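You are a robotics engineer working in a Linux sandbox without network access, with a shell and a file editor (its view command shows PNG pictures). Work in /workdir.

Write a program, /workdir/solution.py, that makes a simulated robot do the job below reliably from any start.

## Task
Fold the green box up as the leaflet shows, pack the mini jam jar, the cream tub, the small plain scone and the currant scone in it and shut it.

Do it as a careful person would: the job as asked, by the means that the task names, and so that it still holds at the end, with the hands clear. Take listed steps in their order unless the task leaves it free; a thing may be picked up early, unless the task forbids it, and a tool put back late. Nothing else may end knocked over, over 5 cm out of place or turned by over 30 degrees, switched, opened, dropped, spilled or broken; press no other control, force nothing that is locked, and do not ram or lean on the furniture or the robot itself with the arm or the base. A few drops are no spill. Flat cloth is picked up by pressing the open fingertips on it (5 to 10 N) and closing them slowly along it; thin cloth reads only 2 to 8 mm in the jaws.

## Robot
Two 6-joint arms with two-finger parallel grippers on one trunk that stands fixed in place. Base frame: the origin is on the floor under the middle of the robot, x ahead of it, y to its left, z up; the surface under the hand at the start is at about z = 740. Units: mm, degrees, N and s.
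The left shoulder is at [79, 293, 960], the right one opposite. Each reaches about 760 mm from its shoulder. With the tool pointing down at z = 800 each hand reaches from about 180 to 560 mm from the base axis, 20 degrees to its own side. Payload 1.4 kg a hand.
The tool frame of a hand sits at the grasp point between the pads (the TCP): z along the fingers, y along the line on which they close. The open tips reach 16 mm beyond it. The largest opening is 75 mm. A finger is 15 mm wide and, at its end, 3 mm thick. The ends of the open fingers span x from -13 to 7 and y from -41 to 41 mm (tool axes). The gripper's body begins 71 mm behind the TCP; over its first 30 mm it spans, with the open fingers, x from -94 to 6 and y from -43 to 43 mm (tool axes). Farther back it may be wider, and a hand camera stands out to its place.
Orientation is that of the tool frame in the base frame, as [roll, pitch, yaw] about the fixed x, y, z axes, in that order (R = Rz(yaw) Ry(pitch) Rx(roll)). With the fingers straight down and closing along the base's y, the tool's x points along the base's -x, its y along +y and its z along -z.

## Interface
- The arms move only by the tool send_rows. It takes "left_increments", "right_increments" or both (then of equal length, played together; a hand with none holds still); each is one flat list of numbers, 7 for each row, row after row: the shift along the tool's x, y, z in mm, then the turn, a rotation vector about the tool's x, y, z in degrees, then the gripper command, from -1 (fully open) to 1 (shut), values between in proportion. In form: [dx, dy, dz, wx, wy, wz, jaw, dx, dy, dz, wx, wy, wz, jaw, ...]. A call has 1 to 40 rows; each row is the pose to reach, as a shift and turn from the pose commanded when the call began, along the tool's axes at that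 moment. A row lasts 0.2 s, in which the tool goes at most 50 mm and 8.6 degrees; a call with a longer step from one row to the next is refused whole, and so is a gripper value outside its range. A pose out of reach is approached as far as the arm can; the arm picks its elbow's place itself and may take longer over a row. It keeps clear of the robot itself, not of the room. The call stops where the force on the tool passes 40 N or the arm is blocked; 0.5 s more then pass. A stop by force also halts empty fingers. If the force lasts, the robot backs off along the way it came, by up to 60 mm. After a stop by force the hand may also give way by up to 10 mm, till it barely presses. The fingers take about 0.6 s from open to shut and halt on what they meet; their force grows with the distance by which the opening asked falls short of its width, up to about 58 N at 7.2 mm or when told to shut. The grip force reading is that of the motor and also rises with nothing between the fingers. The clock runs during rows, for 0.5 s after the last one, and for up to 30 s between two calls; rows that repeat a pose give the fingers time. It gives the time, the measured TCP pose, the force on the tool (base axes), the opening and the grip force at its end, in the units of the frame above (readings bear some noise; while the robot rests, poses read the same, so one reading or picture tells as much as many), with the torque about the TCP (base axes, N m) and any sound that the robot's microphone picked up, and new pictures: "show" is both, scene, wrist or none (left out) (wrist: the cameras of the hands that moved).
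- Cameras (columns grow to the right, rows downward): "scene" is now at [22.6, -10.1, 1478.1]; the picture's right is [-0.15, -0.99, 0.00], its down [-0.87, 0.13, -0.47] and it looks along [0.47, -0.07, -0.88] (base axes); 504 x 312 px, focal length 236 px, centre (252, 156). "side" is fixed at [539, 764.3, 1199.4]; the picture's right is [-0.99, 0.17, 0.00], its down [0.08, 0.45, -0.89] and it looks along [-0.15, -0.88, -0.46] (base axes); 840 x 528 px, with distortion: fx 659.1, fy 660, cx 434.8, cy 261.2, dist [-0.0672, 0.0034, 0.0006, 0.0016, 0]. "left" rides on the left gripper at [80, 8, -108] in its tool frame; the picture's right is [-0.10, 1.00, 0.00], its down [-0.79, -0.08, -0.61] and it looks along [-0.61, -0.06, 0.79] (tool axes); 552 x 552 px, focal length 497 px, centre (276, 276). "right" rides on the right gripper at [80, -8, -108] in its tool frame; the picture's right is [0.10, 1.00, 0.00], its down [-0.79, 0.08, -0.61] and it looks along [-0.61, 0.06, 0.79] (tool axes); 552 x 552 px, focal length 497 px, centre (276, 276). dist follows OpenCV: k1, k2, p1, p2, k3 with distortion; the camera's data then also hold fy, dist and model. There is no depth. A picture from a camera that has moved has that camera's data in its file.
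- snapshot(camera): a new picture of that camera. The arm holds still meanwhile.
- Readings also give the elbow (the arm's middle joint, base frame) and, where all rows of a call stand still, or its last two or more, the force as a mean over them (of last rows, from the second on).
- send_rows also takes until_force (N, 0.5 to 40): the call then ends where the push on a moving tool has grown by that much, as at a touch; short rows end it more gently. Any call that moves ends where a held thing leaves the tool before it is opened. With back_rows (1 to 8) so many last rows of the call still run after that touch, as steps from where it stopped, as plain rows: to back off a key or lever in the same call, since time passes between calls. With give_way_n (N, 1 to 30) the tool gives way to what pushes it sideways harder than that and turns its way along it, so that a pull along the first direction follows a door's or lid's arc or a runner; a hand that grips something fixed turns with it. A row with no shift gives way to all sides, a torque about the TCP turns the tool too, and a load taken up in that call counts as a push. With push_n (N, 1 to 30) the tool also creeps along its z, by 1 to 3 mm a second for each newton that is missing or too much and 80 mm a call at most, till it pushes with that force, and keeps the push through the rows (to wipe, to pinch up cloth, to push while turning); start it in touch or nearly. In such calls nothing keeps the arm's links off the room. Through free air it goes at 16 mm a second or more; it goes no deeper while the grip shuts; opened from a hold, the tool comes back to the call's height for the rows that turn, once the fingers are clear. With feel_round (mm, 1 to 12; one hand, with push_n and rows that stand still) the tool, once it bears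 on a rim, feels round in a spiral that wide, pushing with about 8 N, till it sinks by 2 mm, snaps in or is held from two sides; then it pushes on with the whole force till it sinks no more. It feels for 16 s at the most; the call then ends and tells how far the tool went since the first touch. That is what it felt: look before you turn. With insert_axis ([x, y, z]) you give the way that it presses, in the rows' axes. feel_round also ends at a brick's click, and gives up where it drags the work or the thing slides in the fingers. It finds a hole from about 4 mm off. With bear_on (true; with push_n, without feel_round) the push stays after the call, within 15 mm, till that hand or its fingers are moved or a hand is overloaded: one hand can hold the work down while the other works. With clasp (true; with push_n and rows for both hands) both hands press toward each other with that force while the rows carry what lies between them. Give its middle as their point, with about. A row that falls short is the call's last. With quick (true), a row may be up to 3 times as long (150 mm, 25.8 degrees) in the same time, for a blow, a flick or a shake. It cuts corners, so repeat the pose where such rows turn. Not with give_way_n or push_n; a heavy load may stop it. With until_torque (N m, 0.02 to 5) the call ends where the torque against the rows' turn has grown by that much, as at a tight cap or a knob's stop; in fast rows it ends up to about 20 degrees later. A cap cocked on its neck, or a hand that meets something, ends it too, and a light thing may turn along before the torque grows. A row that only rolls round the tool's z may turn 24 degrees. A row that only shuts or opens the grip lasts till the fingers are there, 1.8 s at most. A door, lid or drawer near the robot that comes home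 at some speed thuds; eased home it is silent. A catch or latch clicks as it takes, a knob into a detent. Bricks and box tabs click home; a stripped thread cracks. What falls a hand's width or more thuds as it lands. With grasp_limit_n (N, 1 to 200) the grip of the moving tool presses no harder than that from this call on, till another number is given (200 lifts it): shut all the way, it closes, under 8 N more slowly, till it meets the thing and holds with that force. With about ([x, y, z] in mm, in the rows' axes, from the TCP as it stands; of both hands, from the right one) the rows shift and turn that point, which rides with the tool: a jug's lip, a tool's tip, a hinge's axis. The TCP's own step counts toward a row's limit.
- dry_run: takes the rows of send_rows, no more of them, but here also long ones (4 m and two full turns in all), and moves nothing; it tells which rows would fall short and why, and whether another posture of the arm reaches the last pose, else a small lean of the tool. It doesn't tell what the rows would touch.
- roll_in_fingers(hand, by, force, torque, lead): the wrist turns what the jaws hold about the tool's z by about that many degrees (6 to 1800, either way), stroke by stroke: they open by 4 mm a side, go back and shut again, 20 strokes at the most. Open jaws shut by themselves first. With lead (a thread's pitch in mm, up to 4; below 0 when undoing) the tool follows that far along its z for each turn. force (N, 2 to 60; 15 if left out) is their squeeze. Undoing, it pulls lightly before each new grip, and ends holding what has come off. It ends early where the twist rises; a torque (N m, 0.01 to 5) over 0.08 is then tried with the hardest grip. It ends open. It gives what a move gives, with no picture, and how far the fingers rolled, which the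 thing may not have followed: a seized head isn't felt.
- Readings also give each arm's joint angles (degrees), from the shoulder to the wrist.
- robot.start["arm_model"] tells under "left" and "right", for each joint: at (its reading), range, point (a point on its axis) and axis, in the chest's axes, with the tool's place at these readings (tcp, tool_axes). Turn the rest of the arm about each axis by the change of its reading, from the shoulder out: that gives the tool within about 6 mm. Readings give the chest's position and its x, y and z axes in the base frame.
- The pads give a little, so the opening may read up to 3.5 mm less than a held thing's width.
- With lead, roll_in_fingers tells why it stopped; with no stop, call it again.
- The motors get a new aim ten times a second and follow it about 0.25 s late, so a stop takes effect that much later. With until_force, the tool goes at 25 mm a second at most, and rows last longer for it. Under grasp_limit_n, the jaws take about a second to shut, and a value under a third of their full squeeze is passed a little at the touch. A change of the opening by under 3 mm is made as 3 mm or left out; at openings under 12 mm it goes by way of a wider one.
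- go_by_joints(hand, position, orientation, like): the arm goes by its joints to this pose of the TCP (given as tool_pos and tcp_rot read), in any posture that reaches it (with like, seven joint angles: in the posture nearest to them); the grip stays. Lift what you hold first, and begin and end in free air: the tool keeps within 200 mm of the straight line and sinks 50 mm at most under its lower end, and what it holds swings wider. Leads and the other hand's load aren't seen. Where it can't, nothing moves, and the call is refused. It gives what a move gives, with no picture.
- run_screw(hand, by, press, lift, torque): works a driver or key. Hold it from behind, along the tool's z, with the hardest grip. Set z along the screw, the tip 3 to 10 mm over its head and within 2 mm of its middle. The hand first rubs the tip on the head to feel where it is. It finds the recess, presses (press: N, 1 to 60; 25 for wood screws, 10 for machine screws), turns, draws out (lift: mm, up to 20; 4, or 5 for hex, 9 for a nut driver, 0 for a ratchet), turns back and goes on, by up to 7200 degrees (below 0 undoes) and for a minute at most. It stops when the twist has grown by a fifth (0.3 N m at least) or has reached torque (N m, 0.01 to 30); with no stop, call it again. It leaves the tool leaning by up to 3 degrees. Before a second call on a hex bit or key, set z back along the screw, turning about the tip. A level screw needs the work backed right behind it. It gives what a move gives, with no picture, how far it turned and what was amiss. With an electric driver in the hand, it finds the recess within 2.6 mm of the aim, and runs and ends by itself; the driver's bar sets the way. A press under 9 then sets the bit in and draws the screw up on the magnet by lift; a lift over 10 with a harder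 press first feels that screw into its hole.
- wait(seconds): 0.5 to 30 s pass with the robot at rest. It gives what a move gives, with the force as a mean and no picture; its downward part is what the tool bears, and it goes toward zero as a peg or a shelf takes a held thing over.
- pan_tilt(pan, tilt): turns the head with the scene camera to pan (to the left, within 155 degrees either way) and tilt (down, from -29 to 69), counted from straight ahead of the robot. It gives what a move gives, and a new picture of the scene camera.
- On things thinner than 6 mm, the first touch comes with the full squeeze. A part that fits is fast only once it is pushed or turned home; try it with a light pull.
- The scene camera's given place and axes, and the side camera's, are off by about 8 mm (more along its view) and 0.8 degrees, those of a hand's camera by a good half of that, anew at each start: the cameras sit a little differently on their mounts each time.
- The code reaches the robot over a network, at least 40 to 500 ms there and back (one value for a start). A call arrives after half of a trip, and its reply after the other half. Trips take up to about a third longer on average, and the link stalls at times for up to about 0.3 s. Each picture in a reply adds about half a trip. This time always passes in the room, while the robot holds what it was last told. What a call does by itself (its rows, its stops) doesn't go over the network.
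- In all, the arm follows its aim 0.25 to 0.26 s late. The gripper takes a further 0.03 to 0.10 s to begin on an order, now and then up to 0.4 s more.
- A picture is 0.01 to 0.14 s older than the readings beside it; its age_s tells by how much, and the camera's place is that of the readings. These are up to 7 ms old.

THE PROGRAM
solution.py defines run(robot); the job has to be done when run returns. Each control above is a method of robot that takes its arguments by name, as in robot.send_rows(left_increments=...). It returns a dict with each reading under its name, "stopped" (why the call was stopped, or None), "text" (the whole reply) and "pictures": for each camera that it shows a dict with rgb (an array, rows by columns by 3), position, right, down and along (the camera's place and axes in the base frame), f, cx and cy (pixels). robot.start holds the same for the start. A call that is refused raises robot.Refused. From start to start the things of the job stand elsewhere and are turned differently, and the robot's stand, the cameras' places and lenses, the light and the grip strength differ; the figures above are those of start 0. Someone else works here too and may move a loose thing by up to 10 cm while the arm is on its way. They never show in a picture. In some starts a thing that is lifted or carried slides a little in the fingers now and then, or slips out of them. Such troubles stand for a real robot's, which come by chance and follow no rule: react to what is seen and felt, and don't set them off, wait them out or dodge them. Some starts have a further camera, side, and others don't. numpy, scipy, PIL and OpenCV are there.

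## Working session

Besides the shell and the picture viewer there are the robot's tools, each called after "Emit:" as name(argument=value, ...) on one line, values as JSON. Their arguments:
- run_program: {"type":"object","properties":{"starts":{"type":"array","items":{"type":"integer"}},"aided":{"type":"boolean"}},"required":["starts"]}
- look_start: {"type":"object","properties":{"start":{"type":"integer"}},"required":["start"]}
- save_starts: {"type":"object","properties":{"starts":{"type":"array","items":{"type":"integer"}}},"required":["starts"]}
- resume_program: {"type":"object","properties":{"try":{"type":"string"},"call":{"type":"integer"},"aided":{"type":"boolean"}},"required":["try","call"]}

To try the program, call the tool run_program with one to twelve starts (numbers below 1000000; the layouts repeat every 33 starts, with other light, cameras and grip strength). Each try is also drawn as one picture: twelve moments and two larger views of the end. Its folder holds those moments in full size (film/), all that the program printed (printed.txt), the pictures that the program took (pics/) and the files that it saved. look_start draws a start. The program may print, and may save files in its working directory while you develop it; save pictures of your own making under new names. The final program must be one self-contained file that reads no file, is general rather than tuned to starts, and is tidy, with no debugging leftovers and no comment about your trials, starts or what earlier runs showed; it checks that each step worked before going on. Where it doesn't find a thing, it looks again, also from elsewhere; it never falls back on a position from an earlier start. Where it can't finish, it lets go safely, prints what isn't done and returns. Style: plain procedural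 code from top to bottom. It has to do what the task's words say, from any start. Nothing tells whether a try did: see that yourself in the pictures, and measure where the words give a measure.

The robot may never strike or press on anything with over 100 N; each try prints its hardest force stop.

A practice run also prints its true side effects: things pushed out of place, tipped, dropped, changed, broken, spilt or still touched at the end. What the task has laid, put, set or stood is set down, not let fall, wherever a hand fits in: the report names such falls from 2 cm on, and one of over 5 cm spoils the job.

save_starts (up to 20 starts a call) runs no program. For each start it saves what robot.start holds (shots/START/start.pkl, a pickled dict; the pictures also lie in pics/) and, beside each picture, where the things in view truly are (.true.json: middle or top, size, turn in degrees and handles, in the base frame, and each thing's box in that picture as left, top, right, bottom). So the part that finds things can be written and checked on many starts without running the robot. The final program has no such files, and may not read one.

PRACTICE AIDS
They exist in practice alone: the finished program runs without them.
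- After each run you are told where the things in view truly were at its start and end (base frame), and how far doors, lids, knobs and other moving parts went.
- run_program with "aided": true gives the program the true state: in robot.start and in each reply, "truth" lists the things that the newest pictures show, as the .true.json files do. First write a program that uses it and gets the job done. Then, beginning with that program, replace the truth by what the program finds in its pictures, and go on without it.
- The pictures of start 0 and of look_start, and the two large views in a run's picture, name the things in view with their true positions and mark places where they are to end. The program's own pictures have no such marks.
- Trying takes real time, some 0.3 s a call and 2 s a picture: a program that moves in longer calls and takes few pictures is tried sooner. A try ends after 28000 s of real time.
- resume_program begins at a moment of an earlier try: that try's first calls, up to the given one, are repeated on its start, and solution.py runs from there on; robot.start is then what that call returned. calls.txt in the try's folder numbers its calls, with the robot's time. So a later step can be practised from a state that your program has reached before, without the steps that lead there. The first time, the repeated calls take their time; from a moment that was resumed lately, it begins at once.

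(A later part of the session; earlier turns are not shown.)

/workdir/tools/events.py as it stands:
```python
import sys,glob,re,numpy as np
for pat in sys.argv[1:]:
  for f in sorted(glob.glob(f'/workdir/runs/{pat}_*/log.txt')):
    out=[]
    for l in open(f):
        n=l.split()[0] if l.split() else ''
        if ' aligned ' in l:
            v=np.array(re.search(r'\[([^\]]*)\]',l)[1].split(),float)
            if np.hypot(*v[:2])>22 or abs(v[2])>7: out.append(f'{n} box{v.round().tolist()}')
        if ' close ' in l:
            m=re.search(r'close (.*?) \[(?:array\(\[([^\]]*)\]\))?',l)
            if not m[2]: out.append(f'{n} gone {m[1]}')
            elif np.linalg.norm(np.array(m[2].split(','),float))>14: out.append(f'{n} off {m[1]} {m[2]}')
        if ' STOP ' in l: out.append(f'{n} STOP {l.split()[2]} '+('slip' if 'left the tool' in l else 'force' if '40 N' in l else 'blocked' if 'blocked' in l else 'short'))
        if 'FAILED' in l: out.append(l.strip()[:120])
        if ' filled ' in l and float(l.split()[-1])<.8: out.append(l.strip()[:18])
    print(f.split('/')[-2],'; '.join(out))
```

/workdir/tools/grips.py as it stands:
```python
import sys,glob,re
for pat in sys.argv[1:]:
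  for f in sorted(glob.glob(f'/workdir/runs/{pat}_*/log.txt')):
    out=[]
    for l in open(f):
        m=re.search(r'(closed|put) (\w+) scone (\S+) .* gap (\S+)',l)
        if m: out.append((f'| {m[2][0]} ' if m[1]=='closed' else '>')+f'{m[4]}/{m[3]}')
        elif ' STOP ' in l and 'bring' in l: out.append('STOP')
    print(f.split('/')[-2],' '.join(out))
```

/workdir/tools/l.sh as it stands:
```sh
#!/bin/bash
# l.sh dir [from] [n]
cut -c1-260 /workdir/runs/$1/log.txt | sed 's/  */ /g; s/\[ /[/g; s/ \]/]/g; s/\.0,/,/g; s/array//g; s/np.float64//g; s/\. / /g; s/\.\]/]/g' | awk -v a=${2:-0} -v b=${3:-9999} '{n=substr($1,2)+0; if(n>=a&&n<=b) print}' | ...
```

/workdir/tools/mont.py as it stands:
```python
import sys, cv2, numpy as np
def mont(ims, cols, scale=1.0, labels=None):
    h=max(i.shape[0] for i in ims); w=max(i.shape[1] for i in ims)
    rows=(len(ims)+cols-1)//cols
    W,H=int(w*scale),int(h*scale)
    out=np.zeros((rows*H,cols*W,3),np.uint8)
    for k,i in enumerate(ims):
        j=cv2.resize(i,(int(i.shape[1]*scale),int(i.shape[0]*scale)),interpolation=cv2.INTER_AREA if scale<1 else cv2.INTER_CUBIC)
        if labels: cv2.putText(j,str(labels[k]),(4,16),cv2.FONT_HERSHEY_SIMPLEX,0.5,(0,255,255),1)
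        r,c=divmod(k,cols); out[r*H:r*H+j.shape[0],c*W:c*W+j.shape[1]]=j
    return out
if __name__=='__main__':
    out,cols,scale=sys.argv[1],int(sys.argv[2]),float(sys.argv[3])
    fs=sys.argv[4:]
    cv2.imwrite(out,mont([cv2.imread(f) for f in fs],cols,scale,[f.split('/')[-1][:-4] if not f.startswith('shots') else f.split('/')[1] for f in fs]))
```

Emit:
run_program(starts=[664,683,689,2113,2120,2129], aided=true)

```text
start 664: the program ran to its end; ended at 964 s after 458 calls; force stops 0; side effects: none; picture: runs/117_start664/film.png
truly, at the start (base frame, mm): green box middle [445.0, 59.0, 741.0], turned -79.0 degrees; mini jam jar middle [374.0, -241.0, 761.0], turned 53.0 degrees; green box inside top [449.0, 60.0, 743.0], turned -79.0 degrees; cream tub middle [462.0, -248.0, 757.0], turned -144.0 degrees; small plain scone middle [606.0, 343.0, 758.0], turned 78.0 degrees; currant scone middle [445.0, 377.0, 758.0], turned -150.0 degrees; green box right front ear middle [377.0, -83.0, 741.0], turned to -0.0 degrees (shut 90.0, open 0.0); green box front wall middle [353.0, 42.0, 741.0], turned to 0.0 degrees (shut 90.0, open 0.0); green box right outer wall middle [470.0, -75.0, 741.0], turned to 0.0 degrees (shut 90.0, open 0.0); green box right wall top middle [477.0, -111.0, 741.0], turned to 0.0 degrees (shut 90.0, open 0.0); green box right inner wall middle [484.0, -146.0, 741.0], turned to 0.0 degrees (shut 90.0, open 0.0); green box left front ear middle [330.0, 168.0, 741.0], turned to -0.0 degrees (shut 90.0, open 0.0); green box left inner wall middle [407.0, 264.0, 741.0], turned to 0.0 degrees (shut 90.0, open 0.0); green box left wall top middle [414.0, 229.0, 741.0], turned to 0.0 degrees (shut 90.0, open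 0.0); green box left outer wall middle [420.0, 194.0, 741.0], turned to 0.0 degrees (shut 90.0, open 0.0); green box right back ear middle [560.0, -49.0, 741.0], turned to 0.0 degrees (shut 90.0, open 0.0)
truly, at the end (base frame, mm): green box middle [376.0, 10.0, 741.0], turned -90.0 degrees; mini jam jar middle [401.0, 50.0, 764.0], turned 45.0 degrees; green box inside top [380.0, 10.0, 743.0], turned -90.0 degrees; cream tub middle [398.0, -11.0, 760.0], turned -151.0 degrees; small plain scone middle [354.0, 28.0, 761.0], turned 74.0 degrees; currant scone middle [350.0, -33.0, 761.0], turned -163.0 degrees; striped candy cane middle [349.0, 534.0, 786.0], turned -90.0 degrees; pointed fir biscuit middle [399.0, 572.0, 791.0], turned -90.0 degrees; gingerbread chimney middle [449.0, 537.0, 784.0], turned -90.0 degrees; gingerbread fence middle [349.0, 618.0, 770.0], turned -90.0 degrees; flat-topped fir biscuit middle [399.0, 668.0, 785.0], turned -90.0 degrees; gingerbread side wall middle [449.0, 651.0, 784.0], turned -90.0 degrees; gingerbread roof panel middle [499.0, 620.0, 798.0], turned -90.0 degrees; red door biscuit middle [349.0, 701.0, 777.0], turned -90.0 degrees; slotted biscuit stand middle [449.0, 620.0, 751.0], turned -90.0 degrees; green box left wall top middle [376.0, 110.0, 808.0], turned to 83.5 degrees (shut 90.0, open 0.0)
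truly, parts that move: green box right front ear turns from 90 (shut) to 0 (open) degrees: -0 at the start, -74.3 to 172 on the way, 89.5 at the end; green box front wall turns from 90 (shut) to 0 (open) degrees: 0 at the start, 0 to 160.1 on the way, 89.2 at the end; green box right outer wall turns from 90 (shut) to 0 (open) degrees: 0 at the start, 0 to 90.4 on the way, 89.6 at the end; green box right wall top turns from 90 (shut) to 0 (open) degrees: 0 at the start, -0.1 to 98.5 on the way, 81.9 at the end; green box right inner wall turns from 90 (shut) to 0 (open) degrees: 0 at the start, 0 to 105.9 on the way, 97.4 at the end; green box left front ear turns from 90 (shut) to 0 (open) degrees: -0 at the start, -74.3 to 172 on the way, 89.6 at the end; green box left inner wall turns from 90 (shut) to 0 (open) degrees: 0 at the start, -0.3 to 105.2 on the way, 95.9 at the end; green box left wall top turns from 90 (shut) to 0 (open) degrees: 0 at the start, -0.4 to 98.6 on the way, 83.5 at the end

start 683: the program ran to its end; ended at 1271 s after 508 calls; force stops 0; side effects: none; picture: runs/117_start683/film.png
truly, at the start (base frame, mm): green box middle [444.0, 213.0, 742.0], turned -59.0 degrees; mini jam jar middle [505.0, -182.0, 761.0], turned 75.0 degrees; green box inside top [447.0, 215.0, 743.0], turned -59.0 degrees; cream tub middle [433.0, -154.0, 757.0], turned -9.0 degrees; small plain scone middle [620.0, 322.0, 761.0], turned -52.0 degrees; currant scone middle [627.0, 425.0, 761.0], turned 0.0 degrees; green box left front ear middle [299.0, 275.0, 741.0], turned to 0.0 degrees (shut 90.0, open 0.0); green box left outer wall middle [374.0, 331.0, 742.0], turned to 0.0 degrees (shut 90.0, open 0.0); green box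 left wall top middle [356.0, 362.0, 742.0], turned to -0.0 degrees (shut 90.0, open 0.0); green box left inner wall middle [337.0, 393.0, 742.0], turned to 0.0 degrees (shut 90.0, open 0.0); green box front wall middle [362.0, 165.0, 741.0], turned to 0.0 degrees (shut 90.0, open 0.0); green box left back ear middle [459.0, 370.0, 742.0], turned to 0.0 degrees (shut 90.0, open 0.0); green box right front ear middle [428.0, 56.0, 742.0], turned to -0.0 degrees (shut 90.0, open 0.0); green box back wall middle [525.0, 261.0, 741.0], turned to -0.0 degrees (shut 90.0, open 0.0); striped candy cane middle [399.0, 534.0, 786.0], turned -90.0 degrees; green box left lid wing middle [546.0, 409.0, 741.0], turned to 0.0 degrees (shut 90.0, open 0.0)
truly, at the end (base frame, mm): green box middle [387.0, -2.0, 741.0], turned -91.0 degrees; mini jam jar middle [362.0, 12.0, 764.0], turned 52.0 degrees; green box inside top [391.0, -2.0, 743.0], turned -91.0 degrees; cream tub middle [362.0, -48.0, 760.0], turned -34.0 degrees; small plain scone middle [416.0, -24.0, 761.0], turned -80.0 degrees; currant scone middle [411.0, 41.0, 761.0], turned -12.0 degrees; striped candy cane middle [399.0, 534.0, 786.0], turned -90.0 degrees; pointed fir biscuit middle [449.0, 572.0, 791.0], turned -90.0 degrees; gingerbread chimney middle [499.0, 537.0, 784.0], turned -90.0 degrees; gingerbread fence middle [399.0, 618.0, 770.0], turned -90.0 degrees; flat-topped fir biscuit middle [449.0, 668.0, 785.0], turned -90.0 degrees; green box left wall top middle [388.0, 98.0, 808.0], turned to 81.1 degrees (shut 90.0, open 0.0); red door biscuit middle [399.0, 701.0, 777.0], turned -90.0 degrees; gingerbread side wall middle [499.0, 651.0, 784.0], turned -90.0 degrees; green box right wall top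 middle [386.0, -102.0, 808.0], turned to 83.3 degrees (shut 90.0, open 0.0); green box left front ear middle [354.0, 98.0, 774.0], turned to 89.7 degrees (shut 90.0, open 0.0)
truly, parts that move: green box left front ear turns from 90 (shut) to 0 (open) degrees: 0 at the start, -74.9 to 172 on the way, 89.7 at the end; green box left outer wall turns from 90 (shut) to 0 (open) degrees: 0 at the start, 0 to 90.4 on the way, 89.7 at the end; green box left wall top turns from 90 (shut) to 0 (open) degrees: -0 at the start, -0.6 to 98.5 on the way, 81.1 at the end; green box left inner wall turns from 90 (shut) to 0 (open) degrees: 0 at the start, -0.5 to 105.9 on the way, 98.2 at the end; green box front wall turns from 90 (shut) to 0 (open) degrees: 0 at the start, 0 to 160.4 on the way, 89.2 at the end; green box left back ear turns from 90 (shut) to 0 (open) degrees: 0 at the start, -1.3 to 171.7 on the way, 89.6 at the end; green box right front ear turns from 90 (shut) to 0 (open) degrees: -0 at the start, -74.9 to 172 on the way, 89.5 at the end; green box back wall turns from 90 (shut) to 0 (open) degrees: -0 at the start, -0 to 92.2 on the way, 91.1 at the end

start 689: the program ran to its end; ended at 1281 s after 548 calls; force stops 0; side effects: gb chimney tipped; gb chimney was pushed out of place; picture: runs/117_start689/film.png
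truly, at the start (base frame, mm): green box middle [471.0, 192.0, 742.0], turned -47.0 degrees; mini jam jar middle [352.0, -271.0, 761.0], turned -131.0 degrees; green box inside top [474.0, 195.0, 744.0], turned -47.0 degrees; cream tub middle [219.0, 62.0, 757.0], turned 8.0 degrees; small plain scone middle [273.0, 431.0, 758.0], turned -168.0 degrees; currant scone middle [447.0, 449.0, 758.0], turned 175.0 degrees; green box front wall middle [402.0, 128.0, 743.0], turned to 0.0 degrees (shut 90.0, open 0.0); striped candy cane middle [299.0, 534.0, 786.0], turned -90.0 degrees; green box left inner wall middle [329.0, 345.0, 742.0], turned to 0.1 degrees (shut 90.0, open 0.0); green box left wall top middle [353.0, 319.0, 742.0], turned to 0.1 degrees (shut 90.0, open 0.0); green box left front ear middle [316.0, 222.0, 742.0], turned to -0.0 degrees (shut 90.0, open 0.0); gingerbread chimney middle [399.0, 537.0, 784.0], turned -90.0 degrees; green box left outer wall middle [378.0, 292.0, 742.0], turned to 0.2 degrees (shut 90.0, open 0.0); green box right front ear middle [490.0, 35.0, 744.0], turned to 1.2 degrees (shut 90.0, open 0.0); pointed fir biscuit middle [349.0, 572.0, 791.0], turned -90.0 degrees; green box left back ear middle [453.0, 349.0, 742.0], turned to 0.2 degrees (shut 90.0, open 0.0)
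truly, at the end (base frame, mm): green box middle [387.0, 147.0, 741.0], turned -89.0 degrees; mini jam jar middle [411.0, 127.0, 764.0], turned -136.0 degrees; green box inside top [391.0, 147.0, 743.0], turned -89.0 degrees; cream tub middle [368.0, 98.0, 760.0], turned -171.0 degrees; small plain scone middle [564.0, 547.0, 758.0], turned 159.0 degrees; currant scone middle [367.0, 161.0, 761.0], turned 103.0 degrees; striped candy cane middle [299.0, 534.0, 786.0], turned -90.0 degrees; pointed fir biscuit middle [349.0, 572.0, 791.0], turned -90.0 degrees; green box left wall top middle [386.0, 248.0, 808.0], turned to 81.2 degrees (shut 90.0, open 0.0); green box left front ear middle [351.0, 247.0, 774.0], turned to 89.6 degrees (shut 90.0, open 0.0); gingerbread fence middle [299.0, 618.0, 770.0], turned -90.0 degrees; green box left outer wall middle [386.0, 251.0, 775.0], turned to 89.6 degrees (shut 90.0, open 0.0); green box left lid wing middle [386.0, 239.0, 781.0], turned to 91.3 degrees (shut 90.0, open 0.0); green box left inner wall middle [386.0, 244.0, 776.0], turned to 98.1 degrees (shut 90.0, open 0.0); green box left back ear middle [419.0, 248.0, 773.0], turned to 89.6 degrees (shut 90.0, open 0.0); gingerbread roof panel middle [449.0, 620.0, 798.0], turned -90.0 degrees
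truly, parts that move: green box front wall turns from 90 (shut) to 0 (open) degrees: 0 at the start, 0 to 159.3 on the way, 89.3 at the end; green box left inner wall turns from 90 (shut) to 0 (open) degrees: 0.1 at the start, 0 to 111 on the way, 98.1 at the end; green box left wall top turns from 90 (shut) to 0 (open) degrees: 0.1 at the start, 0 to 98.1 on the way, 81.2 at the end; green box left front ear turns from 90 (shut) to 0 (open) degrees: -0 at the start, -71.2 to 172 on the way, 89.6 at the end; green box left outer wall turns from 90 (shut) to 0 (open) degrees: 0.2 at the start, -0.1 to 90.4 on the way, 89.6 at the end; green box right front ear turns from 90 (shut) to 0 (open) degrees: 1.2 at the start, -71.2 to 172 on the way, 89.5 at the end; green box left back ear turns from 90 (shut) to 0 (open) degrees: 0.2 at the start, 0.2 to 172 on the way, 89.6 at the end; green box back wall turns from 90 (shut) to 0 (open) degrees: 0.1 at the start, -0.1 to 92.2 on the way, 91.1 at the end

start 2113: the program ran to its end; ended at 1120 s after 546 calls; force stops 0; side effects: none; picture: runs/117_start2113/film.png
truly, at the start (base frame, mm): green box middle [499.0, 203.0, 742.0], turned 135.0 degrees; mini jam jar middle [411.0, -196.0, 761.0], turned 112.0 degrees; green box inside top [496.0, 201.0, 743.0], turned 135.0 degrees; cream tub middle [520.0, -319.0, 757.0], turned -59.0 degrees; small plain scone middle [421.0, 407.0, 758.0], turned -68.0 degrees; currant scone middle [651.0, 391.0, 758.0], turned 141.0 degrees; green box tuck flap middle [304.0, 6.0, 742.0], turned to 0.0 degrees (shut 90.0, open 0.0); striped candy cane middle [349.0, 484.0, 786.0], turned -90.0 degrees; green box lid middle [367.0, 70.0, 742.0],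 turned to -0.0 degrees (shut 90.0, open 0.0); gingerbread fence middle [349.0, 568.0, 770.0], turned -90.0 degrees; green box left lid wing middle [450.0, -13.0, 742.0], turned to -0.0 degrees (shut 90.0, open 0.0); pointed fir biscuit middle [399.0, 522.0, 791.0], turned -90.0 degrees; green box right lid wing middle [283.0, 151.0, 742.0], turned to -0.0 degrees (shut 90.0, open 0.0); red door biscuit middle [349.0, 651.0, 777.0], turned -90.0 degrees; flat-topped fir biscuit middle [399.0, 618.0, 785.0], turned -90.0 degrees; gingerbread chimney middle [449.0, 487.0, 784.0], turned -90.0 degrees
truly, at the end (base frame, mm): green box middle [382.0, 3.0, 741.0], turned -91.0 degrees; mini jam jar middle [357.0, -44.0, 764.0], turned 94.0 degrees; green box inside top [386.0, 3.0, 743.0], turned -91.0 degrees; cream tub middle [358.0, 17.0, 760.0], turned -61.0 degrees; small plain scone middle [401.0, -13.0, 761.0], turned -106.0 degrees; currant scone middle [403.0, 48.0, 761.0], turned 134.0 degrees; striped candy cane middle [349.0, 484.0, 786.0], turned -90.0 degrees; pointed fir biscuit middle [399.0, 522.0, 791.0], turned -90.0 degrees; gingerbread chimney middle [449.0, 487.0, 784.0], turned -90.0 degrees; gingerbread fence middle [349.0, 568.0, 770.0], turned -90.0 degrees; flat-topped fir biscuit middle [399.0, 618.0, 785.0], turned -90.0 degrees; gingerbread side wall middle [449.0, 601.0, 784.0], turned -90.0 degrees; red door biscuit middle [349.0, 651.0, 777.0], turned -90.0 degrees; gingerbread roof panel middle [499.0, 570.0, 798.0], turned -90.0 degrees; slotted biscuit stand middle [449.0, 570.0, 751.0], turned -90.0 degrees; doorway gable middle [549.0, 570.0, 815.0], turned -90.0 degrees
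truly, parts that move: green box tuck flap turns from 90 (shut) to 0 (open) degrees: 0 at the start, -0.7 to 123.7 on the way, 88.6 at the end; green box lid turns from 90 (shut) to 0 (open) degrees: -0 at the start, -8.1 to 91.1 on the way, 91 at the end; green box left lid wing turns from 90 (shut) to 0 (open) degrees: -0 at the start, -0 to 172 on the way, 90.3 at the end; green box right lid wing turns from 90 (shut) to 0 (open) degrees: -0 at the start, -0 to 172 on the way, 91 at the end; green box right inner wall turns from 90 (shut) to 0 (open) degrees: -0 at the start, -0.1 to 109.8 on the way, 97 at the end; green box back wall turns from 90 (shut) to 0 (open) degrees: 0 at the start, -0.1 to 91.1 on the way, 91.1 at the end; green box right wall top turns from 90 (shut) to 0 (open) degrees: -0 at the start, -0.1 to 98.5 on the way, 82.3 at the end; green box right outer wall turns from 90 (shut) to 0 (open) degrees: 0 at the start, -0.1 to 90.4 on the way, 89.6 at the end

start 2120: the program ran to its end; ended at 922 s after 467 calls; force stops 0; side effects: none; picture: runs/117_start2120/film.png
truly, at the start (base frame, mm): green box middle [389.0, 12.0, 741.0], turned -64.0 degrees; mini jam jar middle [333.0, -405.0, 761.0], turned 57.0 degrees; green box inside top [393.0, 14.0, 743.0], turned -64.0 degrees; cream tub middle [532.0, -333.0, 757.0], turned 112.0 degrees; small plain scone middle [568.0, 296.0, 758.0], turned 69.0 degrees; currant scone middle [421.0, 262.0, 758.0], turned 127.0 degrees; green box left outer wall middle [330.0, 135.0, 741.0], turned to 0.0 degrees (shut 90.0, open 0.0); green box left wall top middle [314.0, 168.0, 741.0], turned to 0.0 degrees (shut 90.0, open 0.0); green box right front ear middle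 [360.0, -143.0, 741.0], turned to -0.0 degrees (shut 90.0, open 0.0); green box left front ear middle [250.0, 87.0, 741.0], turned to -0.0 degrees (shut 90.0, open 0.0); green box left inner wall middle [299.0, 200.0, 741.0], turned to 0.0 degrees (shut 90.0, open 0.0); green box front wall middle [304.0, -29.0, 741.0], turned to 0.0 degrees (shut 90.0, open 0.0); green box left back ear middle [418.0, 167.0, 741.0], turned to 0.0 degrees (shut 90.0, open 0.0); green box right outer wall middle [448.0, -111.0, 741.0], turned to 0.0 degrees (shut 90.0, open 0.0); green box right wall top middle [464.0, -144.0, 741.0], turned to 0.0 degrees (shut 90.0, open 0.0); green box back wall middle [474.0, 53.0, 741.0], turned to -0.0 degrees (shut 90.0, open 0.0)
truly, at the end (base frame, mm): green box middle [393.0, 8.0, 741.0], turned -91.0 degrees; mini jam jar middle [369.0, -38.0, 764.0], turned 75.0 degrees; green box inside top [397.0, 8.0, 743.0], turned -91.0 degrees; cream tub middle [419.0, 53.0, 760.0], turned 117.0 degrees; small plain scone middle [368.0, 26.0, 761.0], turned 76.0 degrees; currant scone middle [415.0, -10.0, 761.0], turned 131.0 degrees; striped candy cane middle [349.0, 434.0, 786.0], turned -90.0 degrees; pointed fir biscuit middle [399.0, 472.0, 791.0], turned -90.0 degrees; gingerbread fence middle [349.0, 518.0, 770.0], turned -90.0 degrees; gingerbread chimney middle [449.0, 437.0, 784.0], turned -90.0 degrees; flat-topped fir biscuit middle [399.0, 568.0, 785.0], turned -90.0 degrees; red door biscuit middle [349.0, 601.0, 777.0], turned -90.0 degrees; gingerbread side wall middle [449.0, 551.0, 784.0], turned -90.0 degrees; gingerbread roof panel middle [499.0, 520.0, 798.0], turned -90.0 degrees; slotted biscuit stand middle [449.0, 520.0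, 751.0], turned -90.0 degrees; doorway gable middle [549.0, 520.0, 815.0], turned -90.0 degrees
truly, parts that move: green box left outer wall turns from 90 (shut) to 0 (open) degrees: 0 at the start, 0 to 90.4 on the way, 89.6 at the end; green box left wall top turns from 90 (shut) to 0 (open) degrees: 0 at the start, -0.2 to 98.6 on the way, 80.8 at the end; green box right front ear turns from 90 (shut) to 0 (open) degrees: -0 at the start, -74.7 to 172 on the way, 89.5 at the end; green box left front ear turns from 90 (shut) to 0 (open) degrees: -0 at the start, -74.7 to 172 on the way, 89.5 at the end; green box left inner wall turns from 90 (shut) to 0 (open) degrees: 0 at the start, -0.2 to 111 on the way, 98.4 at the end; green box front wall turns from 90 (shut) to 0 (open) degrees: 0 at the start, 0 to 160.4 on the way, 89.2 at the end; green box left back ear turns from 90 (shut) to 0 (open) degrees: 0 at the start, -1.2 to 168.4 on the way, 89.6 at the end; green box right outer wall turns from 90 (shut) to 0 (open) degrees: 0 at the start, 0 to 90.4 on the way, 89.6 at the end

start 2129: the program ran to its end; ended at 1127 s after 494 calls; force stops 0; side effects: none; picture: runs/117_start2129/film.png
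truly, at the start (base frame, mm): green box middle [363.0, 78.0, 741.0], turned -107.0 degrees; mini jam jar middle [515.0, -260.0, 761.0], turned 152.0 degrees; green box inside top [367.0, 77.0, 743.0], turned -107.0 degrees; cream tub middle [320.0, -291.0, 757.0], turned 165.0 degrees; small plain scone middle [488.0, 379.0, 758.0], turned -37.0 degrees; currant scone middle [559.0, 293.0, 758.0], turned 16.0 degrees; striped candy cane middle [299.0, 484.0, 786.0], turned -90.0 degrees; pointed fir biscuit middle [349.0, 522.0, 791.0], turned -90.0 degrees; gingerbread fence middle [299.0, 568.0, 770.0], turned -90.0 degrees; flat-topped fir biscuit middle [349.0, 618.0, 785.0], turned -90.0 degrees; gingerbread side wall middle [399.0, 601.0, 784.0], turned -90.0 degrees; red door biscuit middle [299.0, 651.0, 777.0], turned -90.0 degrees; gingerbread chimney middle [399.0, 487.0, 784.0], turned -90.0 degrees; gingerbread roof panel middle [449.0, 570.0, 798.0], turned -90.0 degrees; slotted biscuit stand middle [399.0, 570.0, 751.0], turned -90.0 degrees; doorway gable middle [499.0, 570.0, 815.0], turned -90.0 degrees
truly, at the end (base frame, mm): green box middle [384.0, 4.0, 741.0], turned -91.0 degrees; mini jam jar middle [406.0, -15.0, 764.0], turned 153.0 degrees; green box inside top [388.0, 4.0, 743.0], turned -91.0 degrees; cream tub middle [410.0, 45.0, 760.0], turned -174.0 degrees; small plain scone middle [360.0, -38.0, 761.0], turned -49.0 degrees; currant scone middle [359.0, 23.0, 761.0], turned 11.0 degrees; striped candy cane middle [299.0, 484.0, 786.0], turned -90.0 degrees; pointed fir biscuit middle [349.0, 522.0, 791.0], turned -90.0 degrees; gingerbread chimney middle [399.0, 487.0, 784.0], turned -90.0 degrees; gingerbread fence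 middle [299.0, 568.0, 770.0], turned -90.0 degrees; gingerbread roof panel middle [449.0, 570.0, 798.0], turned -90.0 degrees; flat-topped fir biscuit middle [349.0, 618.0, 785.0], turned -90.0 degrees; gingerbread side wall middle [399.0, 601.0, 784.0], turned -90.0 degrees; slotted biscuit stand middle [399.0, 570.0, 751.0], turned -90.0 degrees; red door biscuit middle [299.0, 651.0, 777.0], turned -90.0 degrees; doorway gable middle [499.0, 570.0, 815.0], turned -90.0 degrees
truly, parts that move: green box right wall top turns from 90 (shut) to 0 (open) degrees: 0 at the start, 0 to 98.3 on the way, 82.6 at the end; green box right front ear turns from 90 (shut) to 0 (open) degrees: -0 at the start, -72.4 to 172 on the way, 89.5 at the end; green box right outer wall turns from 90 (shut) to 0 (open) degrees: 0 at the start, 0 to 90.4 on the way, 89.6 at the end; green box right inner wall turns from 90 (shut) to 0 (open) degrees: 0 at the start, 0 to 108.5 on the way, 96.7 at the end; green box right back ear turns from 90 (shut) to 0 (open) degrees: 0 at the start, 0 to 172 on the way, 89.6 at the end; green box front wall turns from 90 (shut) to 0 (open) degrees: 0 at the start, 0 to 159.6 on the way, 89.2 at the end; green box left front ear turns from 90 (shut) to 0 (open) degrees: -0 at the start, -72.4 to 172 on the way, 89.7 at the end; green box back wall turns from 90 (shut) to 0 (open) degrees: -0 at the start, -0 to 91.1 on the way, 91.1 at the end
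```

```bash
cd /workdir && python3 tools/events.py 117; python3 tools/grips.py 117; grep -E "spotted|grasp|close|there|put|park|filled|feel|STOP|FAIL" runs/117_start689/log.txt | cut -c1-210; cat runs/117_start689/printed.txt | tail -5
```

```text
117_start2113 #422 STOP grip/bring slip
117_start2120 #329 STOP carry/bring slip
117_start2129 #84 STOP grip/bring slip; #401 STOP carry/bring slip
117_start664 
117_start683 #90 STOP grip/set_jaws slip; #380 STOP carry/bring slip
117_start689 #40 STOP grip/set_jaws slip; #357 STOP lock_sides/seat_side short
117_start2113 | f 41.9/3.4 >41.9/2.4 | s 43.2/2.6 >43.0/1.8 | f 41.8/3.0 >41.8/2.7 STOP
117_start2120 | f 42.1/2.8 >42.1/3.6 | s 42.1/2.7 >42.1/2.9 | f 42.0/3.3 STOP >41.0/4.4 | s 41.9/2.8 >41.9/2.9
117_start2129 | f 42.1/3.1 >42.1/3.4 | s 42.1/2.8 >42.1/2.7 STOP | f 43.2/2.7 >43.2/2.5 | s 42.8/2.4 STOP >39.6/4.5
117_start664 | f 41.8/3.6 >41.8/3.5 | f 42.1/2.8 >42.1/3.2 | s 42.5/2.8 >42.5/2.9
117_start683 | f 42.0/2.5 >42.0/2.4 | s 41.0/2.7 >41.0/2.7 | s 41.8/3.0 >41.8/3.2 | f 42.5/2.6 STOP >40.8/4.1
117_start689 | f 41.0/4.0 >41.0/4.3 | s 42.2/3.3 >42.2/2.8 | s 41.9/3.1 >41.9/2.5 | f 40.6/0.0 >23.7/5.0 | s 42.2/2.4 >42.2/2.3
#31 spotted {'jar': array([270., 345.]), 'tub': array([-60., 219.]), 'first scone': array([-431.,  281.]), 'second scone': array([-448.,  456.])} []
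#32 spotted {'jar': array([270., 345.]), 'tub': array([-60., 219.]), 'first scone': array([-431.,  281.]), 'second scone': array([-448.,  455.])} []
#34 spotted {'jar': array([270., 345.]), 'tub': array([-60., 219.]), 'first scone': array([-431.,  281.]), 'second scone': array([-448.,  456.])} []
#34 grasp first scone 4.9 left 76 42
#36 close first scone [array([ 4.2, -4.6])] [array([-426.7,  276.5])]
#38 there first scone 0.67 0.67
#40 STOP grip/set_jaws stopped in row 6 (left hand): the held thing left the tool; the commanded pose is now the measured one []
#41 closed first scone 4.0 l tip [-310.7   19.5   12.1] err [ 0.4 -0.5  0.1] F [ 0.5  2.5 -2. ] gap 41.0 
#42 park first scone [-520.  640.] 32.0 42
#45 put first scone 4.3 l tip [-131.9  350.8   13.1] err [ 0.9 -1.2  2.1] F [ 1.7 -4.2  1. ] gap 41.0 
#51 spotted {'jar': array([270., 345.]), 'tub': array([-60., 219.]), 'first scone': array([-522.,  643.]), 'second scone': array([-448.,  456.])} []
#51 grasp second scone 4.9 left -25 14
#54 close second scone [array([ 3.4, -1.7])] [array([-444.6,  454.2])]
#56 there second scone 0.68 0.68
#58 closed second scone 3.3 l tip [-203.2  157.3   10. ] err [ 0.9 -1.5 -2. ] F [-0.4 -1.6  2. ] gap 42.2 
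#59 park second scone [-16. 352.] 45.0 14
#62 put second scone 2.8 l tip [  44.2 -206.1   11. ] err [ 0.5 -1.2  0. ] F [0.3 0.3 1.1] gap 42.2 
#66 spotted {'jar': array([270., 345.]), 'tub': array([-60., 219.]), 'first scone': array([-522.,  644.]), 'second scone': array([-17., 350.])} []
#66 grasp second scone 2.2 right 48 22
#69 close second scone [array([ 1.2, -3.5])] [array([-16. , 346.7])]
#71 there second scone 0.56 0.56
#73 closed second scone 3.1 r tip [  38.5 -210.3   11.5] err [-1.8 -4.1 -0.5] F [0.1 0.3 2.9] gap 41.9 
#74 park second scone [368. 400.] 21.0 22
#77 put second scone 2.5 r tip [ 359.8 -430.     8.9] err [-0.6 -3.2 -2.1] F [-0.3  0.7  1.9] gap 41.9 
#83 spotted {'jar': array([270., 345.]), 'tub': array([-60., 219.]), 'first scone': array([-522.,  643.]), 'second scone': array([366., 402.])} []
#83 grasp tub 8.1 right 156 47
#85 close tub [array([0.3, 2.2])] [array([-59.5, 221.4])]
#87 there tub 0.74 0.74
#89 closed tub 12.4 r tip [ -77.8 -276.     9.9] err [ 2.3 -0.2 -2.1] F [ 0.3 -0.6  0.7] gap 51.5 
#90 park tub [416. 304.] 65.0 47
#94 put tub 11.7 r tip [ 333.8 -533.7    5.7] err [-2.  -5.2 -5.3] F [-0.3  0.1  0.9] gap 51.2 
#98 spotted {'jar': array([270., 345.]), 'tub': array([413., 305.]), 'first scone': array([-522.,  643.]), 'second scone': array([366., 401.])} []
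#105 spotted {'jar': array([270., 345.]), 'tub': array([413., 304.]), 'first scone': array([-522.,  643.]), 'second scone': array([366., 402.])} []
#112 spotted {'jar': array([270., 345.]), 'tub': array([413., 304.]), 'first scone': array([-521.,  643.]), 'second scone': array([365., 401.])} []
#119 spotted {'jar': array([269., 345.]), 'tub': array([413., 304.]), 'first scone': array([-520.,  642.]), 'second scone': array([366., 402.])} []
#126 spotted {'jar': array([270., 345.]), 'tub': array([414., 305.]), 'first scone': array([-519.,  641.]), 'second scone': array([367., 403.])} []
#161 spotted {'jar': array([271., 347.]), 'tub': array([416., 308.]), 'first scone': array([-519.,  640.]), 'second scone': array([368., 405.])} []
#185 spotted {'jar': array([272., 348.]), 'tub': array([417., 308.]), 'first scone': array([-519.,  640.]), 'second scone': array([369., 406.])} []
#192 spotted {'jar': array([272., 348.]), 'tub': array([417., 308.]), 'first scone': array([-519.,  639.]), 'second scone': array([369., 406.])} []
#357 STOP lock_sides/seat_side None ["left hand out of reach, approached as far as the arm can: row 1 (row 1: the arm would meet the robot's body; short by 6.0 mm and 1.0 degrees)"]
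#393 spotted {'jar': array([273., 349.]), 'tub': array([418., 309.]), 'first scone': array([-519.,  640.]), 'second scone': array([370., 408.])} []
#393 grasp first scone 4.6 left 21 44
#396 close first scone [array([ 0.1, -1.3])] [array([-519.2,  638.3])]
#399 there first scone 0.0 0.04
#401 spotted {'first scone': array([-484.,  402.])} []
#401 grasp first scone 5.9 left 73 47
#403 close first scone [array([0.6, 0.1])] [array([-483. ,  402.5])]
#405 there first scone 0.57 0.6
#407 closed first scone 0.0 l tip [-342.5   14.1   11. ] err [ 0.7 -2.3 -1. ] F [ 0.3 -0.3  1.8] gap 40.6 
#407 feel 40.6 0.0
#413 put first scone 5.0 l tip [-43.   28.6  14.5] err [-1.  -1.2 -0.5] F [ 0.4 -0.1  1.8] gap 23.7 
#418 filled 1.0
#419 spotted {'jar': array([272., 349.]), 'tub': array([418., 309.]), 'second scone': array([370., 408.])} []
#419 grasp jar 2.9 right 5 44
#421 close jar [array([-0.1,  0.7])] [array([272.4, 349.5])]
#423 there jar 0.73 0.73
#425 closed jar 15.8 r tip [416.9 -36.3   9.1] err [-0.8 -2.1 -2.9] F [-0.6  0.6  1.1] gap 42.2 
#430 put jar 15.8 r tip [19.6 27.3 14.8] err [ 1.6 -1.8 -0.2] F [ 1.  -0.1  2. ] gap 42.2 
#435 filled 1.0
#436 spotted {'tub': array([418., 309.]), 'second scone': array([370., 407.])} []
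#436 grasp tub 1.6 right -25 19
#438 close tub [array([-0.9, -1.3])] [array([417.3, 308.1])]
#440 there tub 0.88 0.88
#442 closed tub 10.6 r tip [562.3 -82.9   9.6] err [-0.9 -3.3 -2.4] F [-1.  -0.2  2.2] gap 50.6 
#447 put tub 10.4 r tip [ 42.8 -24.5  18.6] err [-1.2 -2.1  3.6] F [ 2.9 -1.4  3. ] gap 50.6 
#452 filled 1.0
#453 spotted {'second scone': array([370., 407.])} []
#453 grasp second scone 1.9 right -11 24
#455 close second scone [array([-4.4, -3.8])] [array([365.6, 403.1])]
#457 there second scone 0.58 0.58
#459 closed second scone 2.4 r tip [509.7  12.8   9. ] err [-2.  -2.8 -3. ] F [-0.2 -0.9  1.1] gap 42.2 
#464 put second scone 2.3 r tip [-13.2 -23.9  13.8] err [ 2.8 -2.5 -1.2] F [ 8.6 -3.6  1.1] gap 42.2 
#469 filled 1.0
```

View /workdir/runs/117_start689/film.png

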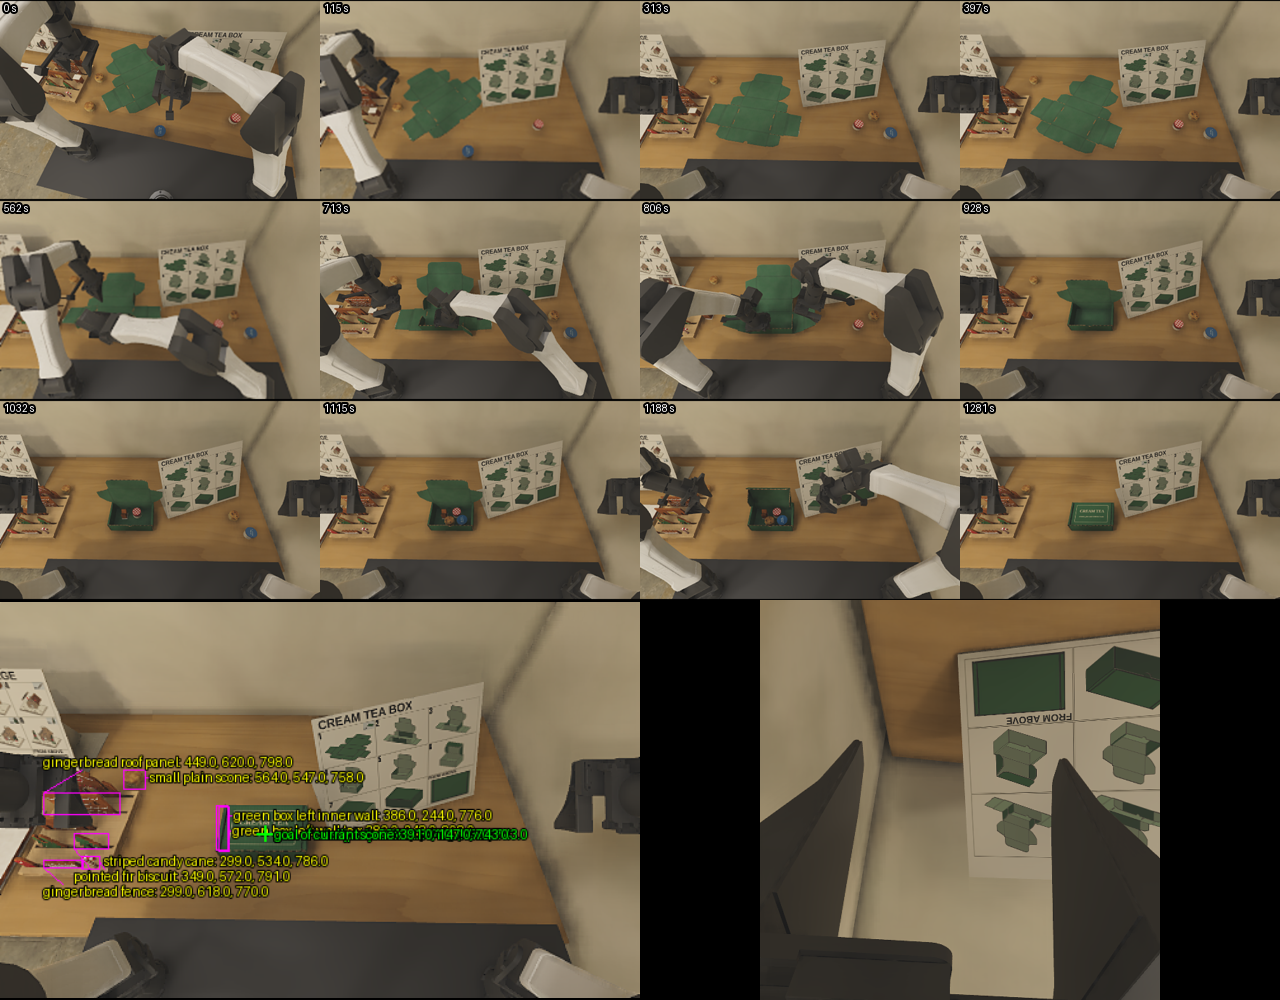

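```bash
cd /workdir && cat src/e_find.py; for s in 2113:422 2120:329 2129:84 2129:401 683:380; do echo == $s; awk -v n=${s#*:} '{k=substr($1,2)+0; if (k>=n-3 && k<=n+5) print}' runs/117_start${s%:*}/log.txt | grep -v EXTRA | cut -c1-150; done; sed -n '392,404p' runs/117_start689/calls.txt | cut -c1-200; ls runs/117_start689/pics | wc -l
```

```text
# ---------------------------------------------------------------- seeing the table

# For each kind of thing: its radius and the band of heights in which it has its colour.
KINDS = {"jar": (21.5, 30, 42), "tub": (26, 30, 35), "scone": (24.5, 20, 34)}
THINGS = {"jar": "jar", "tub": "tub", "first scone": "scone", "second scone": "scone"}
CELL = 4.0
TABLE = np.stack(np.meshgrid(np.arange(-700, 700, CELL), np.arange(100, 900, CELL)), -1)


def disc(radius, cell, smear=np.zeros(2)):
    """A round kernel, drawn out by the smear to either side."""
    count = int((radius + np.linalg.norm(smear)) / cell) + 1
    offsets = np.stack(np.meshgrid(*[np.arange(-count, count + 1) * cell] * 2), -1)
    nearest = np.clip(offsets @ smear / (smear @ smear + 1e-9), -1, 1)[..., None] * smear
    return np.clip((radius - np.linalg.norm(offsets - nearest, axis=2)) / cell + 0.5, 0, 1).astype(np.float32)


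def summed(image, kernel):
    return cv2.filter2D(np.float32(image), -1, kernel, borderType=cv2.BORDER_CONSTANT)


def plan_view(shot, places, z):
    """A picture laid out at a height: its red and its yellow beyond the wood's, and what shows.
    The cameras bleach what is bright; that is undone, so that hues hold in sunlight."""
    pixels = project(shot, np.dstack([places, np.full(places.shape[:2], z)]))
    cell = places[0, 1, 0] - places[0, 0, 0]
    colours = np.array([cv2.GaussianBlur(sample(shot.smooth[..., k], pixels, 100), (0, 0), 2 / cell)
                        for k in range(3)])
    red, green, blue = np.log(colours) - np.log(1 - 0.75 * (colours / 259) ** 2.2) / 2.2
    red, yellow = red - green, green - blue
    seen = (sample(shot.hidden, pixels, 1) == 0) & (np.linalg.norm(places - shot.eye[:2], axis=2) < 7 * shot.eye[2])
    wood = seen & (red > 0.1) & (red < 0.48) & (yellow > 0.3)
    tint = (np.median(red[wood]), np.median(yellow[wood])) if wood.sum() > 0.2 * seen.sum() else (0.3, 0.54)
    view = SimpleNamespace(red=red - tint[0], yellow=yellow - tint[1], seen=seen)
    view.wood = seen & (abs(view.red + 0.04) < 0.13) & (abs(view.yellow) < 0.16)
    view.card = seen & (sample(shot.green, pixels) > 0.13) & (view.yellow > -0.55)
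    view.busy = np.hypot(*np.gradient(np.log(colours[1]), cell)) > 0.03
    view.glare = (colours[0] > 243) & (colours[2] > 170)
    return view


def thing_scores(shot, kind, places):
    """How well a thing of this kind fits at each place, and how cluttered it is there."""
    radius, low, top = KINDS[kind]
    cell, z, near = places[0, 1, 0] - places[0, 0, 0], (low + top) / 2, shot.camera != "scene"
    view = plan_view(shot, places, z)
    green = summed(view.card, disc(7, cell)) > 0.5
    if kind == "tub":
        match = np.clip((-view.red - view.yellow - 0.92 + 0.18 * (near & ~green)) / 0.15, 0, 1) * ~view.card
    elif kind == "jar":
        match = np.clip((view.red - view.yellow - 0.22) / 0.15, 0, 1) * (view.red > -0.08)
    else:
        plain = view.wood & (view.red > -0.07)
        around = summed(view.red * plain, disc(80, cell)) / (summed(plain | view.card, disc(80, cell)) + 1)
        match = np.clip((view.red - around - 0.01) / 0.07, 0, 1) * (view.yellow > -0.14) * (view.red < 0.4)
        match, radius = np.maximum(match, view.glare), radius - 3
    clutter = np.where(view.seen, (view.busy | ~view.wood) & ~green, 0.35 * near)
    smear = near * (places.mean((0, 1)) - shot.eye[:2]) * (top - z) / (shot.eye[2] - z)

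    def share(image, inner, outer, least):
        kernel, hole = disc(outer, cell, smear), disc(inner, cell, smear) * (inner > 0)
        kernel -= np.pad(hole, (len(kernel) - len(hole)) // 2)
        return summed(image, kernel) / np.maximum(summed(view.seen, kernel), least * kernel.sum())

    match = match * view.seen
    return (share(match, 0, radius, 0.7) - share(match, radius + 3, radius + 16, 0.5),
            share(clutter, radius + 22, radius + 50, 1 if near else 0.5))


def spot_things(shot, kind, places, least, likely=(), shyness=0.8):
    """The places of things of a kind, best first. Less will do at a likely place, and in clutter it takes more."""
    (fit, clutter), found = thing_scores(shot, kind, places), []
    scores = fit - shyness * clutter
    for place in likely:
        scores += 0.2 * (np.linalg.norm(places - place, axis=2) < 18)
    while len(found) < 4 and scores.max() > least:
        away = np.linalg.norm(places - places[np.unravel_index(scores.argmax(), scores.shape)], axis=2)
        weights = np.maximum(fit - 0.85 * fit[away < 15].max(), 0) * (away < 15)
        found.append(np.tensordot(weights, places) / weights.sum())
        scores[away < 42] = 0
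    return found


def find_blank(shot):
    """The place and turn at which the flat blank covers the picture's green best, and how well."""
    view = plan_view(shot, TABLE, CARD)
    green = np.where(view.card, 1.0, -1.0 * view.seen)
    steps = np.arange(-81, 82) * CELL
    square, best = np.stack(np.meshgrid(steps, steps), -1), (0, None)
    for yaw in range(-180, 180, 3):
        shape = np.float32(panel_at(turned(square, -yaw)) >= 0)
        scores = summed(green, shape) / shape.sum()
        if scores.max() > best[0]:
            best = (scores.max(), (*TABLE[np.unravel_index(scores.argmax(), scores.shape)], yaw))
    return best


def on_blank(places, box, margin):
    """Which cells of the table's map lie within a margin of the flat blank."""
    inside = panel_at(turned(places - box[:2], -box[2])) >= 0
    return ndimage.distance_transform_edt(~inside) * CELL < margin


def map_room(shot):
    """Map how far each place is from the table's edges and from whatever else stands on it."""
    view = plan_view(shot, TABLE, 0)
    ours = on_blank(TABLE, S.x[BOX], 16)
    for place in S.things.values():
        shadow = shot.eye[:2] + (place - shot.eye[:2]) * shot.eye[2] / (shot.eye[2] - 20)
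        ours |= np.linalg.norm(TABLE - shadow, axis=2) < 52
    taken = ndimage.binary_opening(~view.wood & ~ours, np.ones((2, 2)))
    taken |= view.busy & ~ours & (summed(taken & view.seen, disc(44, CELL)) > 12)
    taken = ndimage.binary_closing(np.pad(taken, 9, "edge"), disc(28, CELL) > 0.5)[9:-9, 9:-9]
    S.floor_room = ndimage.distance_transform_edt(~taken) * CELL
    front = int(np.percentile(np.argmax(~taken[:, 100:250], axis=0), 70))
    S.table_front = TABLE[front, 0, 1]
    S.table_end = TABLE[0, -1, 0] - CELL * np.median(np.argmax(~taken[front + 8:front + 70, ::-1], axis=1))
    taken[:front + 8] = False
    hidden = ndimage.binary_dilation(~view.seen, iterations=8)
    taken = taken[tuple(ndimage.distance_transform_edt(hidden, return_indices=True)[1])]
    S.air_room = (ndimage.distance_transform_edt(~taken) - ndimage.distance_transform_edt(taken)) * CELL


def room(distances, places):
    cells = (np.asarray(places)[..., :2] - TABLE[0, 0]) / CELL
    return ndimage.map_coordinates(distances, [cells[..., 1:], cells[..., :1]], order=1, mode="nearest")[..., 0]


== 2113:422
#419 there jar 0.92 0.92
#421 closed jar 17.6 r tip [420.1  26.8  10.5] err [-2.3 -2.6 -1.5] F [ 0.2 -0.9  1.5] gap 42.2 
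#422 STOP grip/bring stopped in row 4 (right hand): the held thing left the tool; the commanded pose is now the measured one []
== 2120:329
#327 closed first scone 3.3 l tip [-361.5  258.3   11.5] err [ 1.9 -1.1 -0.5] F [-0.1 -3.1  1.5] gap 42.0 
#329 STOP carry/bring stopped in row 10 (left hand): the held thing left the tool; the commanded pose is now the measured one []
#333 put first scone 4.4 l tip [18.3 29.8 16.2] err [0.4 0.6 1.2] F [0.2 0.  1.2] gap 41.0 
== 2129:84
#81 there jar 0.94 0.94
#83 closed jar 18.9 r tip [277.8 244.8  11.3] err [-1.4 -1.9 -0.7] F [ 0.1 -1.2  2.7] gap 42.3 
#84 STOP grip/bring stopped in row 4 (right hand): the held thing left the tool; the commanded pose is now the measured one []
== 2129:401
#399 closed second scone 2.4 l tip [-298.5  249.7    6.2] err [-0.2 -2.2 -5.8] F [-1.2  5.1  0.7] gap 42.8 
#401 STOP carry/bring stopped in row 10 (left hand): the held thing left the tool; the commanded pose is now the measured one []
#405 put second scone 4.5 l tip [-15.2 -21.9  14.1] err [ 0.8 -0.6 -0.9] F [0.4 1.4 0.1] gap 39.6 
== 683:380
#378 closed first scone 2.6 l tip [-455.5   83.    10.2] err [-0.1 -0.7 -1.8] F [-1.2  0.1  0.9] gap 42.5 
#380 STOP carry/bring stopped in row 1 (left hand): the held thing left the tool; the commanded pose is now the measured one []
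#384 put first scone 4.1 l tip [21.8 34.6 26.1] err [ 3.8  5.4 11.1] F [-1.1 -2.5  6.4] gap 40.8 
392 927.9 s snapshot
393 928.4 s snapshot
394 933.7 s send_rows
395 935.7 s wait
396 935.9 s snapshot
397 938.8 s send_rows
398 940.8 s wait
399 941.1 s snapshot
400 945.2 s send_rows
401 945.5 s snapshot
402 949.5 s send_rows
403 949.8 s snapshot
404 953.2 s send_rows
268
```

```bash
cd /workdir && cat tools/f.sh; ls runs/117_start689/pics | sed -n '150,268p' | tr '\n' ' ' | cut -c1-2500; awk '{k=substr($1,2)+0; if (k>=390 && k<=407) print}' runs/117_start689/log.txt | cut -c1-220; awk '{k=substr($1,2)+0; if (k>=392 && k<=404) print}' runs/117_start689/moves.txt | cut -c1-220
```

```text
#!/bin/bash
/workdir/tools/l.sh "$@" | grep -v 'spotted\|close \|SAVED p\|TEXT\|aligned.*\[\]$' | sed 's/ [lr]\(Ou\|To\|In\|FrEa\|BaEa\)=\(8[5-9]\|9[0-9]\)?\?\( \|$\)/ /g' | cut -c1-250
284_scene.png 285_left.json 285_left.png 291_scene.json 291_scene.png 292_left.json 292_left.png 300_scene.json 300_scene.png 301_left.json 301_left.png 309_scene.json 309_scene.png 310_left.json 310_left.png 318_scene.json 318_scene.png 319_left.json 319_left.png 327_scene.json 327_scene.png 328_left.json 328_left.png 331_scene.json 331_scene.png 332_left.json 332_left.png 340_scene.json 340_scene.png 341_left.json 341_left.png 344_scene.json 344_scene.png 345_right.json 345_right.png 350_scene.json 350_scene.png 351_right.json 351_right.png 356_scene.json 356_scene.png 357_right.json 357_right.png 365_scene.json 365_scene.png 366_right.json 366_right.png 374_scene.json 374_scene.png 375_left.json 375_left.png 401_scene.json 401_scene.png 402_right.json 402_right.png 425_scene.json 425_scene.png 426_right.json 426_right.png 428_scene.json 428_scene.png 429_scene.json 429_scene.png 432_left.json 432_left.png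 435_left.json 435_left.png 437_scene.json 437_scene.png 439_left.json 439_left.png 441_left.json 441_left.png 454_scene.json 454_scene.png 455_scene.json 455_scene.png 457_right.json 457_right.png 459_right.json 459_right.png 471_scene.json 471_scene.png 472_scene.json 472_scene.png 474_right.json 474_right.png 476_right.json 476_right.png 488_scene.json 488_scene.png 489_scene.json 489_scene.png 491_right.json 491_right.png 493_right.json 493_right.png 505_scene.json 505_scene.png 515_scene.json 515_scene.png 516_left.json 516_left.png 527_scene.json 527_scene.png 528_right.json 528_right.png 533_scene.json 533_scene.png 534_left.json 534_left.png 546_scene.json 546_scene.png 547_right.json 547_right.png 582_scene.json 582_scene.png 583_right.json 583_right.png 
#390 aligned [ 0.8 15.   0.5] []
#390 CMP  [-146.1  388.4   -0.5] d[ 2.9  1.4 -0.5] Fr=88? Ba=92? lOu=90 lTo=90/81 lIn=90/98 lFrEa=90 lBaEa=90? rOu=90 rTo=90/83 rIn=90/96 rFrEa=90 rBaEa=90?
#390 SAVED lock_sides
#390 SAVED folded
#392 aligned [3.8 3.  1.8] []
#392 CMP  [-145.4  388.5    0.1] d[3.6 1.5 0.1] Fr=88? Ba=92? lOu=89 lTo=90/81 lIn=90/98 lFrEa=90 lBaEa=90? rOu=89? rTo=90? rIn=90? rFrEa=90? rBaEa=90?
#393 spotted {'jar': array([273., 349.]), 'tub': array([418., 309.]), 'first scone': array([-519.,  640.]), 'second scone': array([370., 408.])} []
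#393 grasp first scone 4.6 left 21 44
#396 close first scone [array([ 0.1, -1.3])] [array([-519.2,  638.3])]
#399 there first scone 0.0 0.04
#401 spotted {'first scone': array([-484.,  402.])} []
#401 grasp first scone 5.9 left 73 47
#403 close first scone [array([0.6, 0.1])] [array([-483. ,  402.5])]
#405 there first scone 0.57 0.6
#407 closed first scone 0.0 l tip [-342.5   14.1   11. ] err [ 0.7 -2.3 -1. ] F [ 0.3 -0.3  1.8] gap 40.6 
#407 feel 40.6 0.0
```

```bash
cd /workdir && rm -f view/a.png; P=runs/117_start689/pics; python3 tools/mont.py view/a.png 3 1.0 $P/429_scene.png $P/437_scene.png $P/454_scene.png $P/432_left.png $P/435_left.png $P/439_left.png
```

```text
(no output)
```

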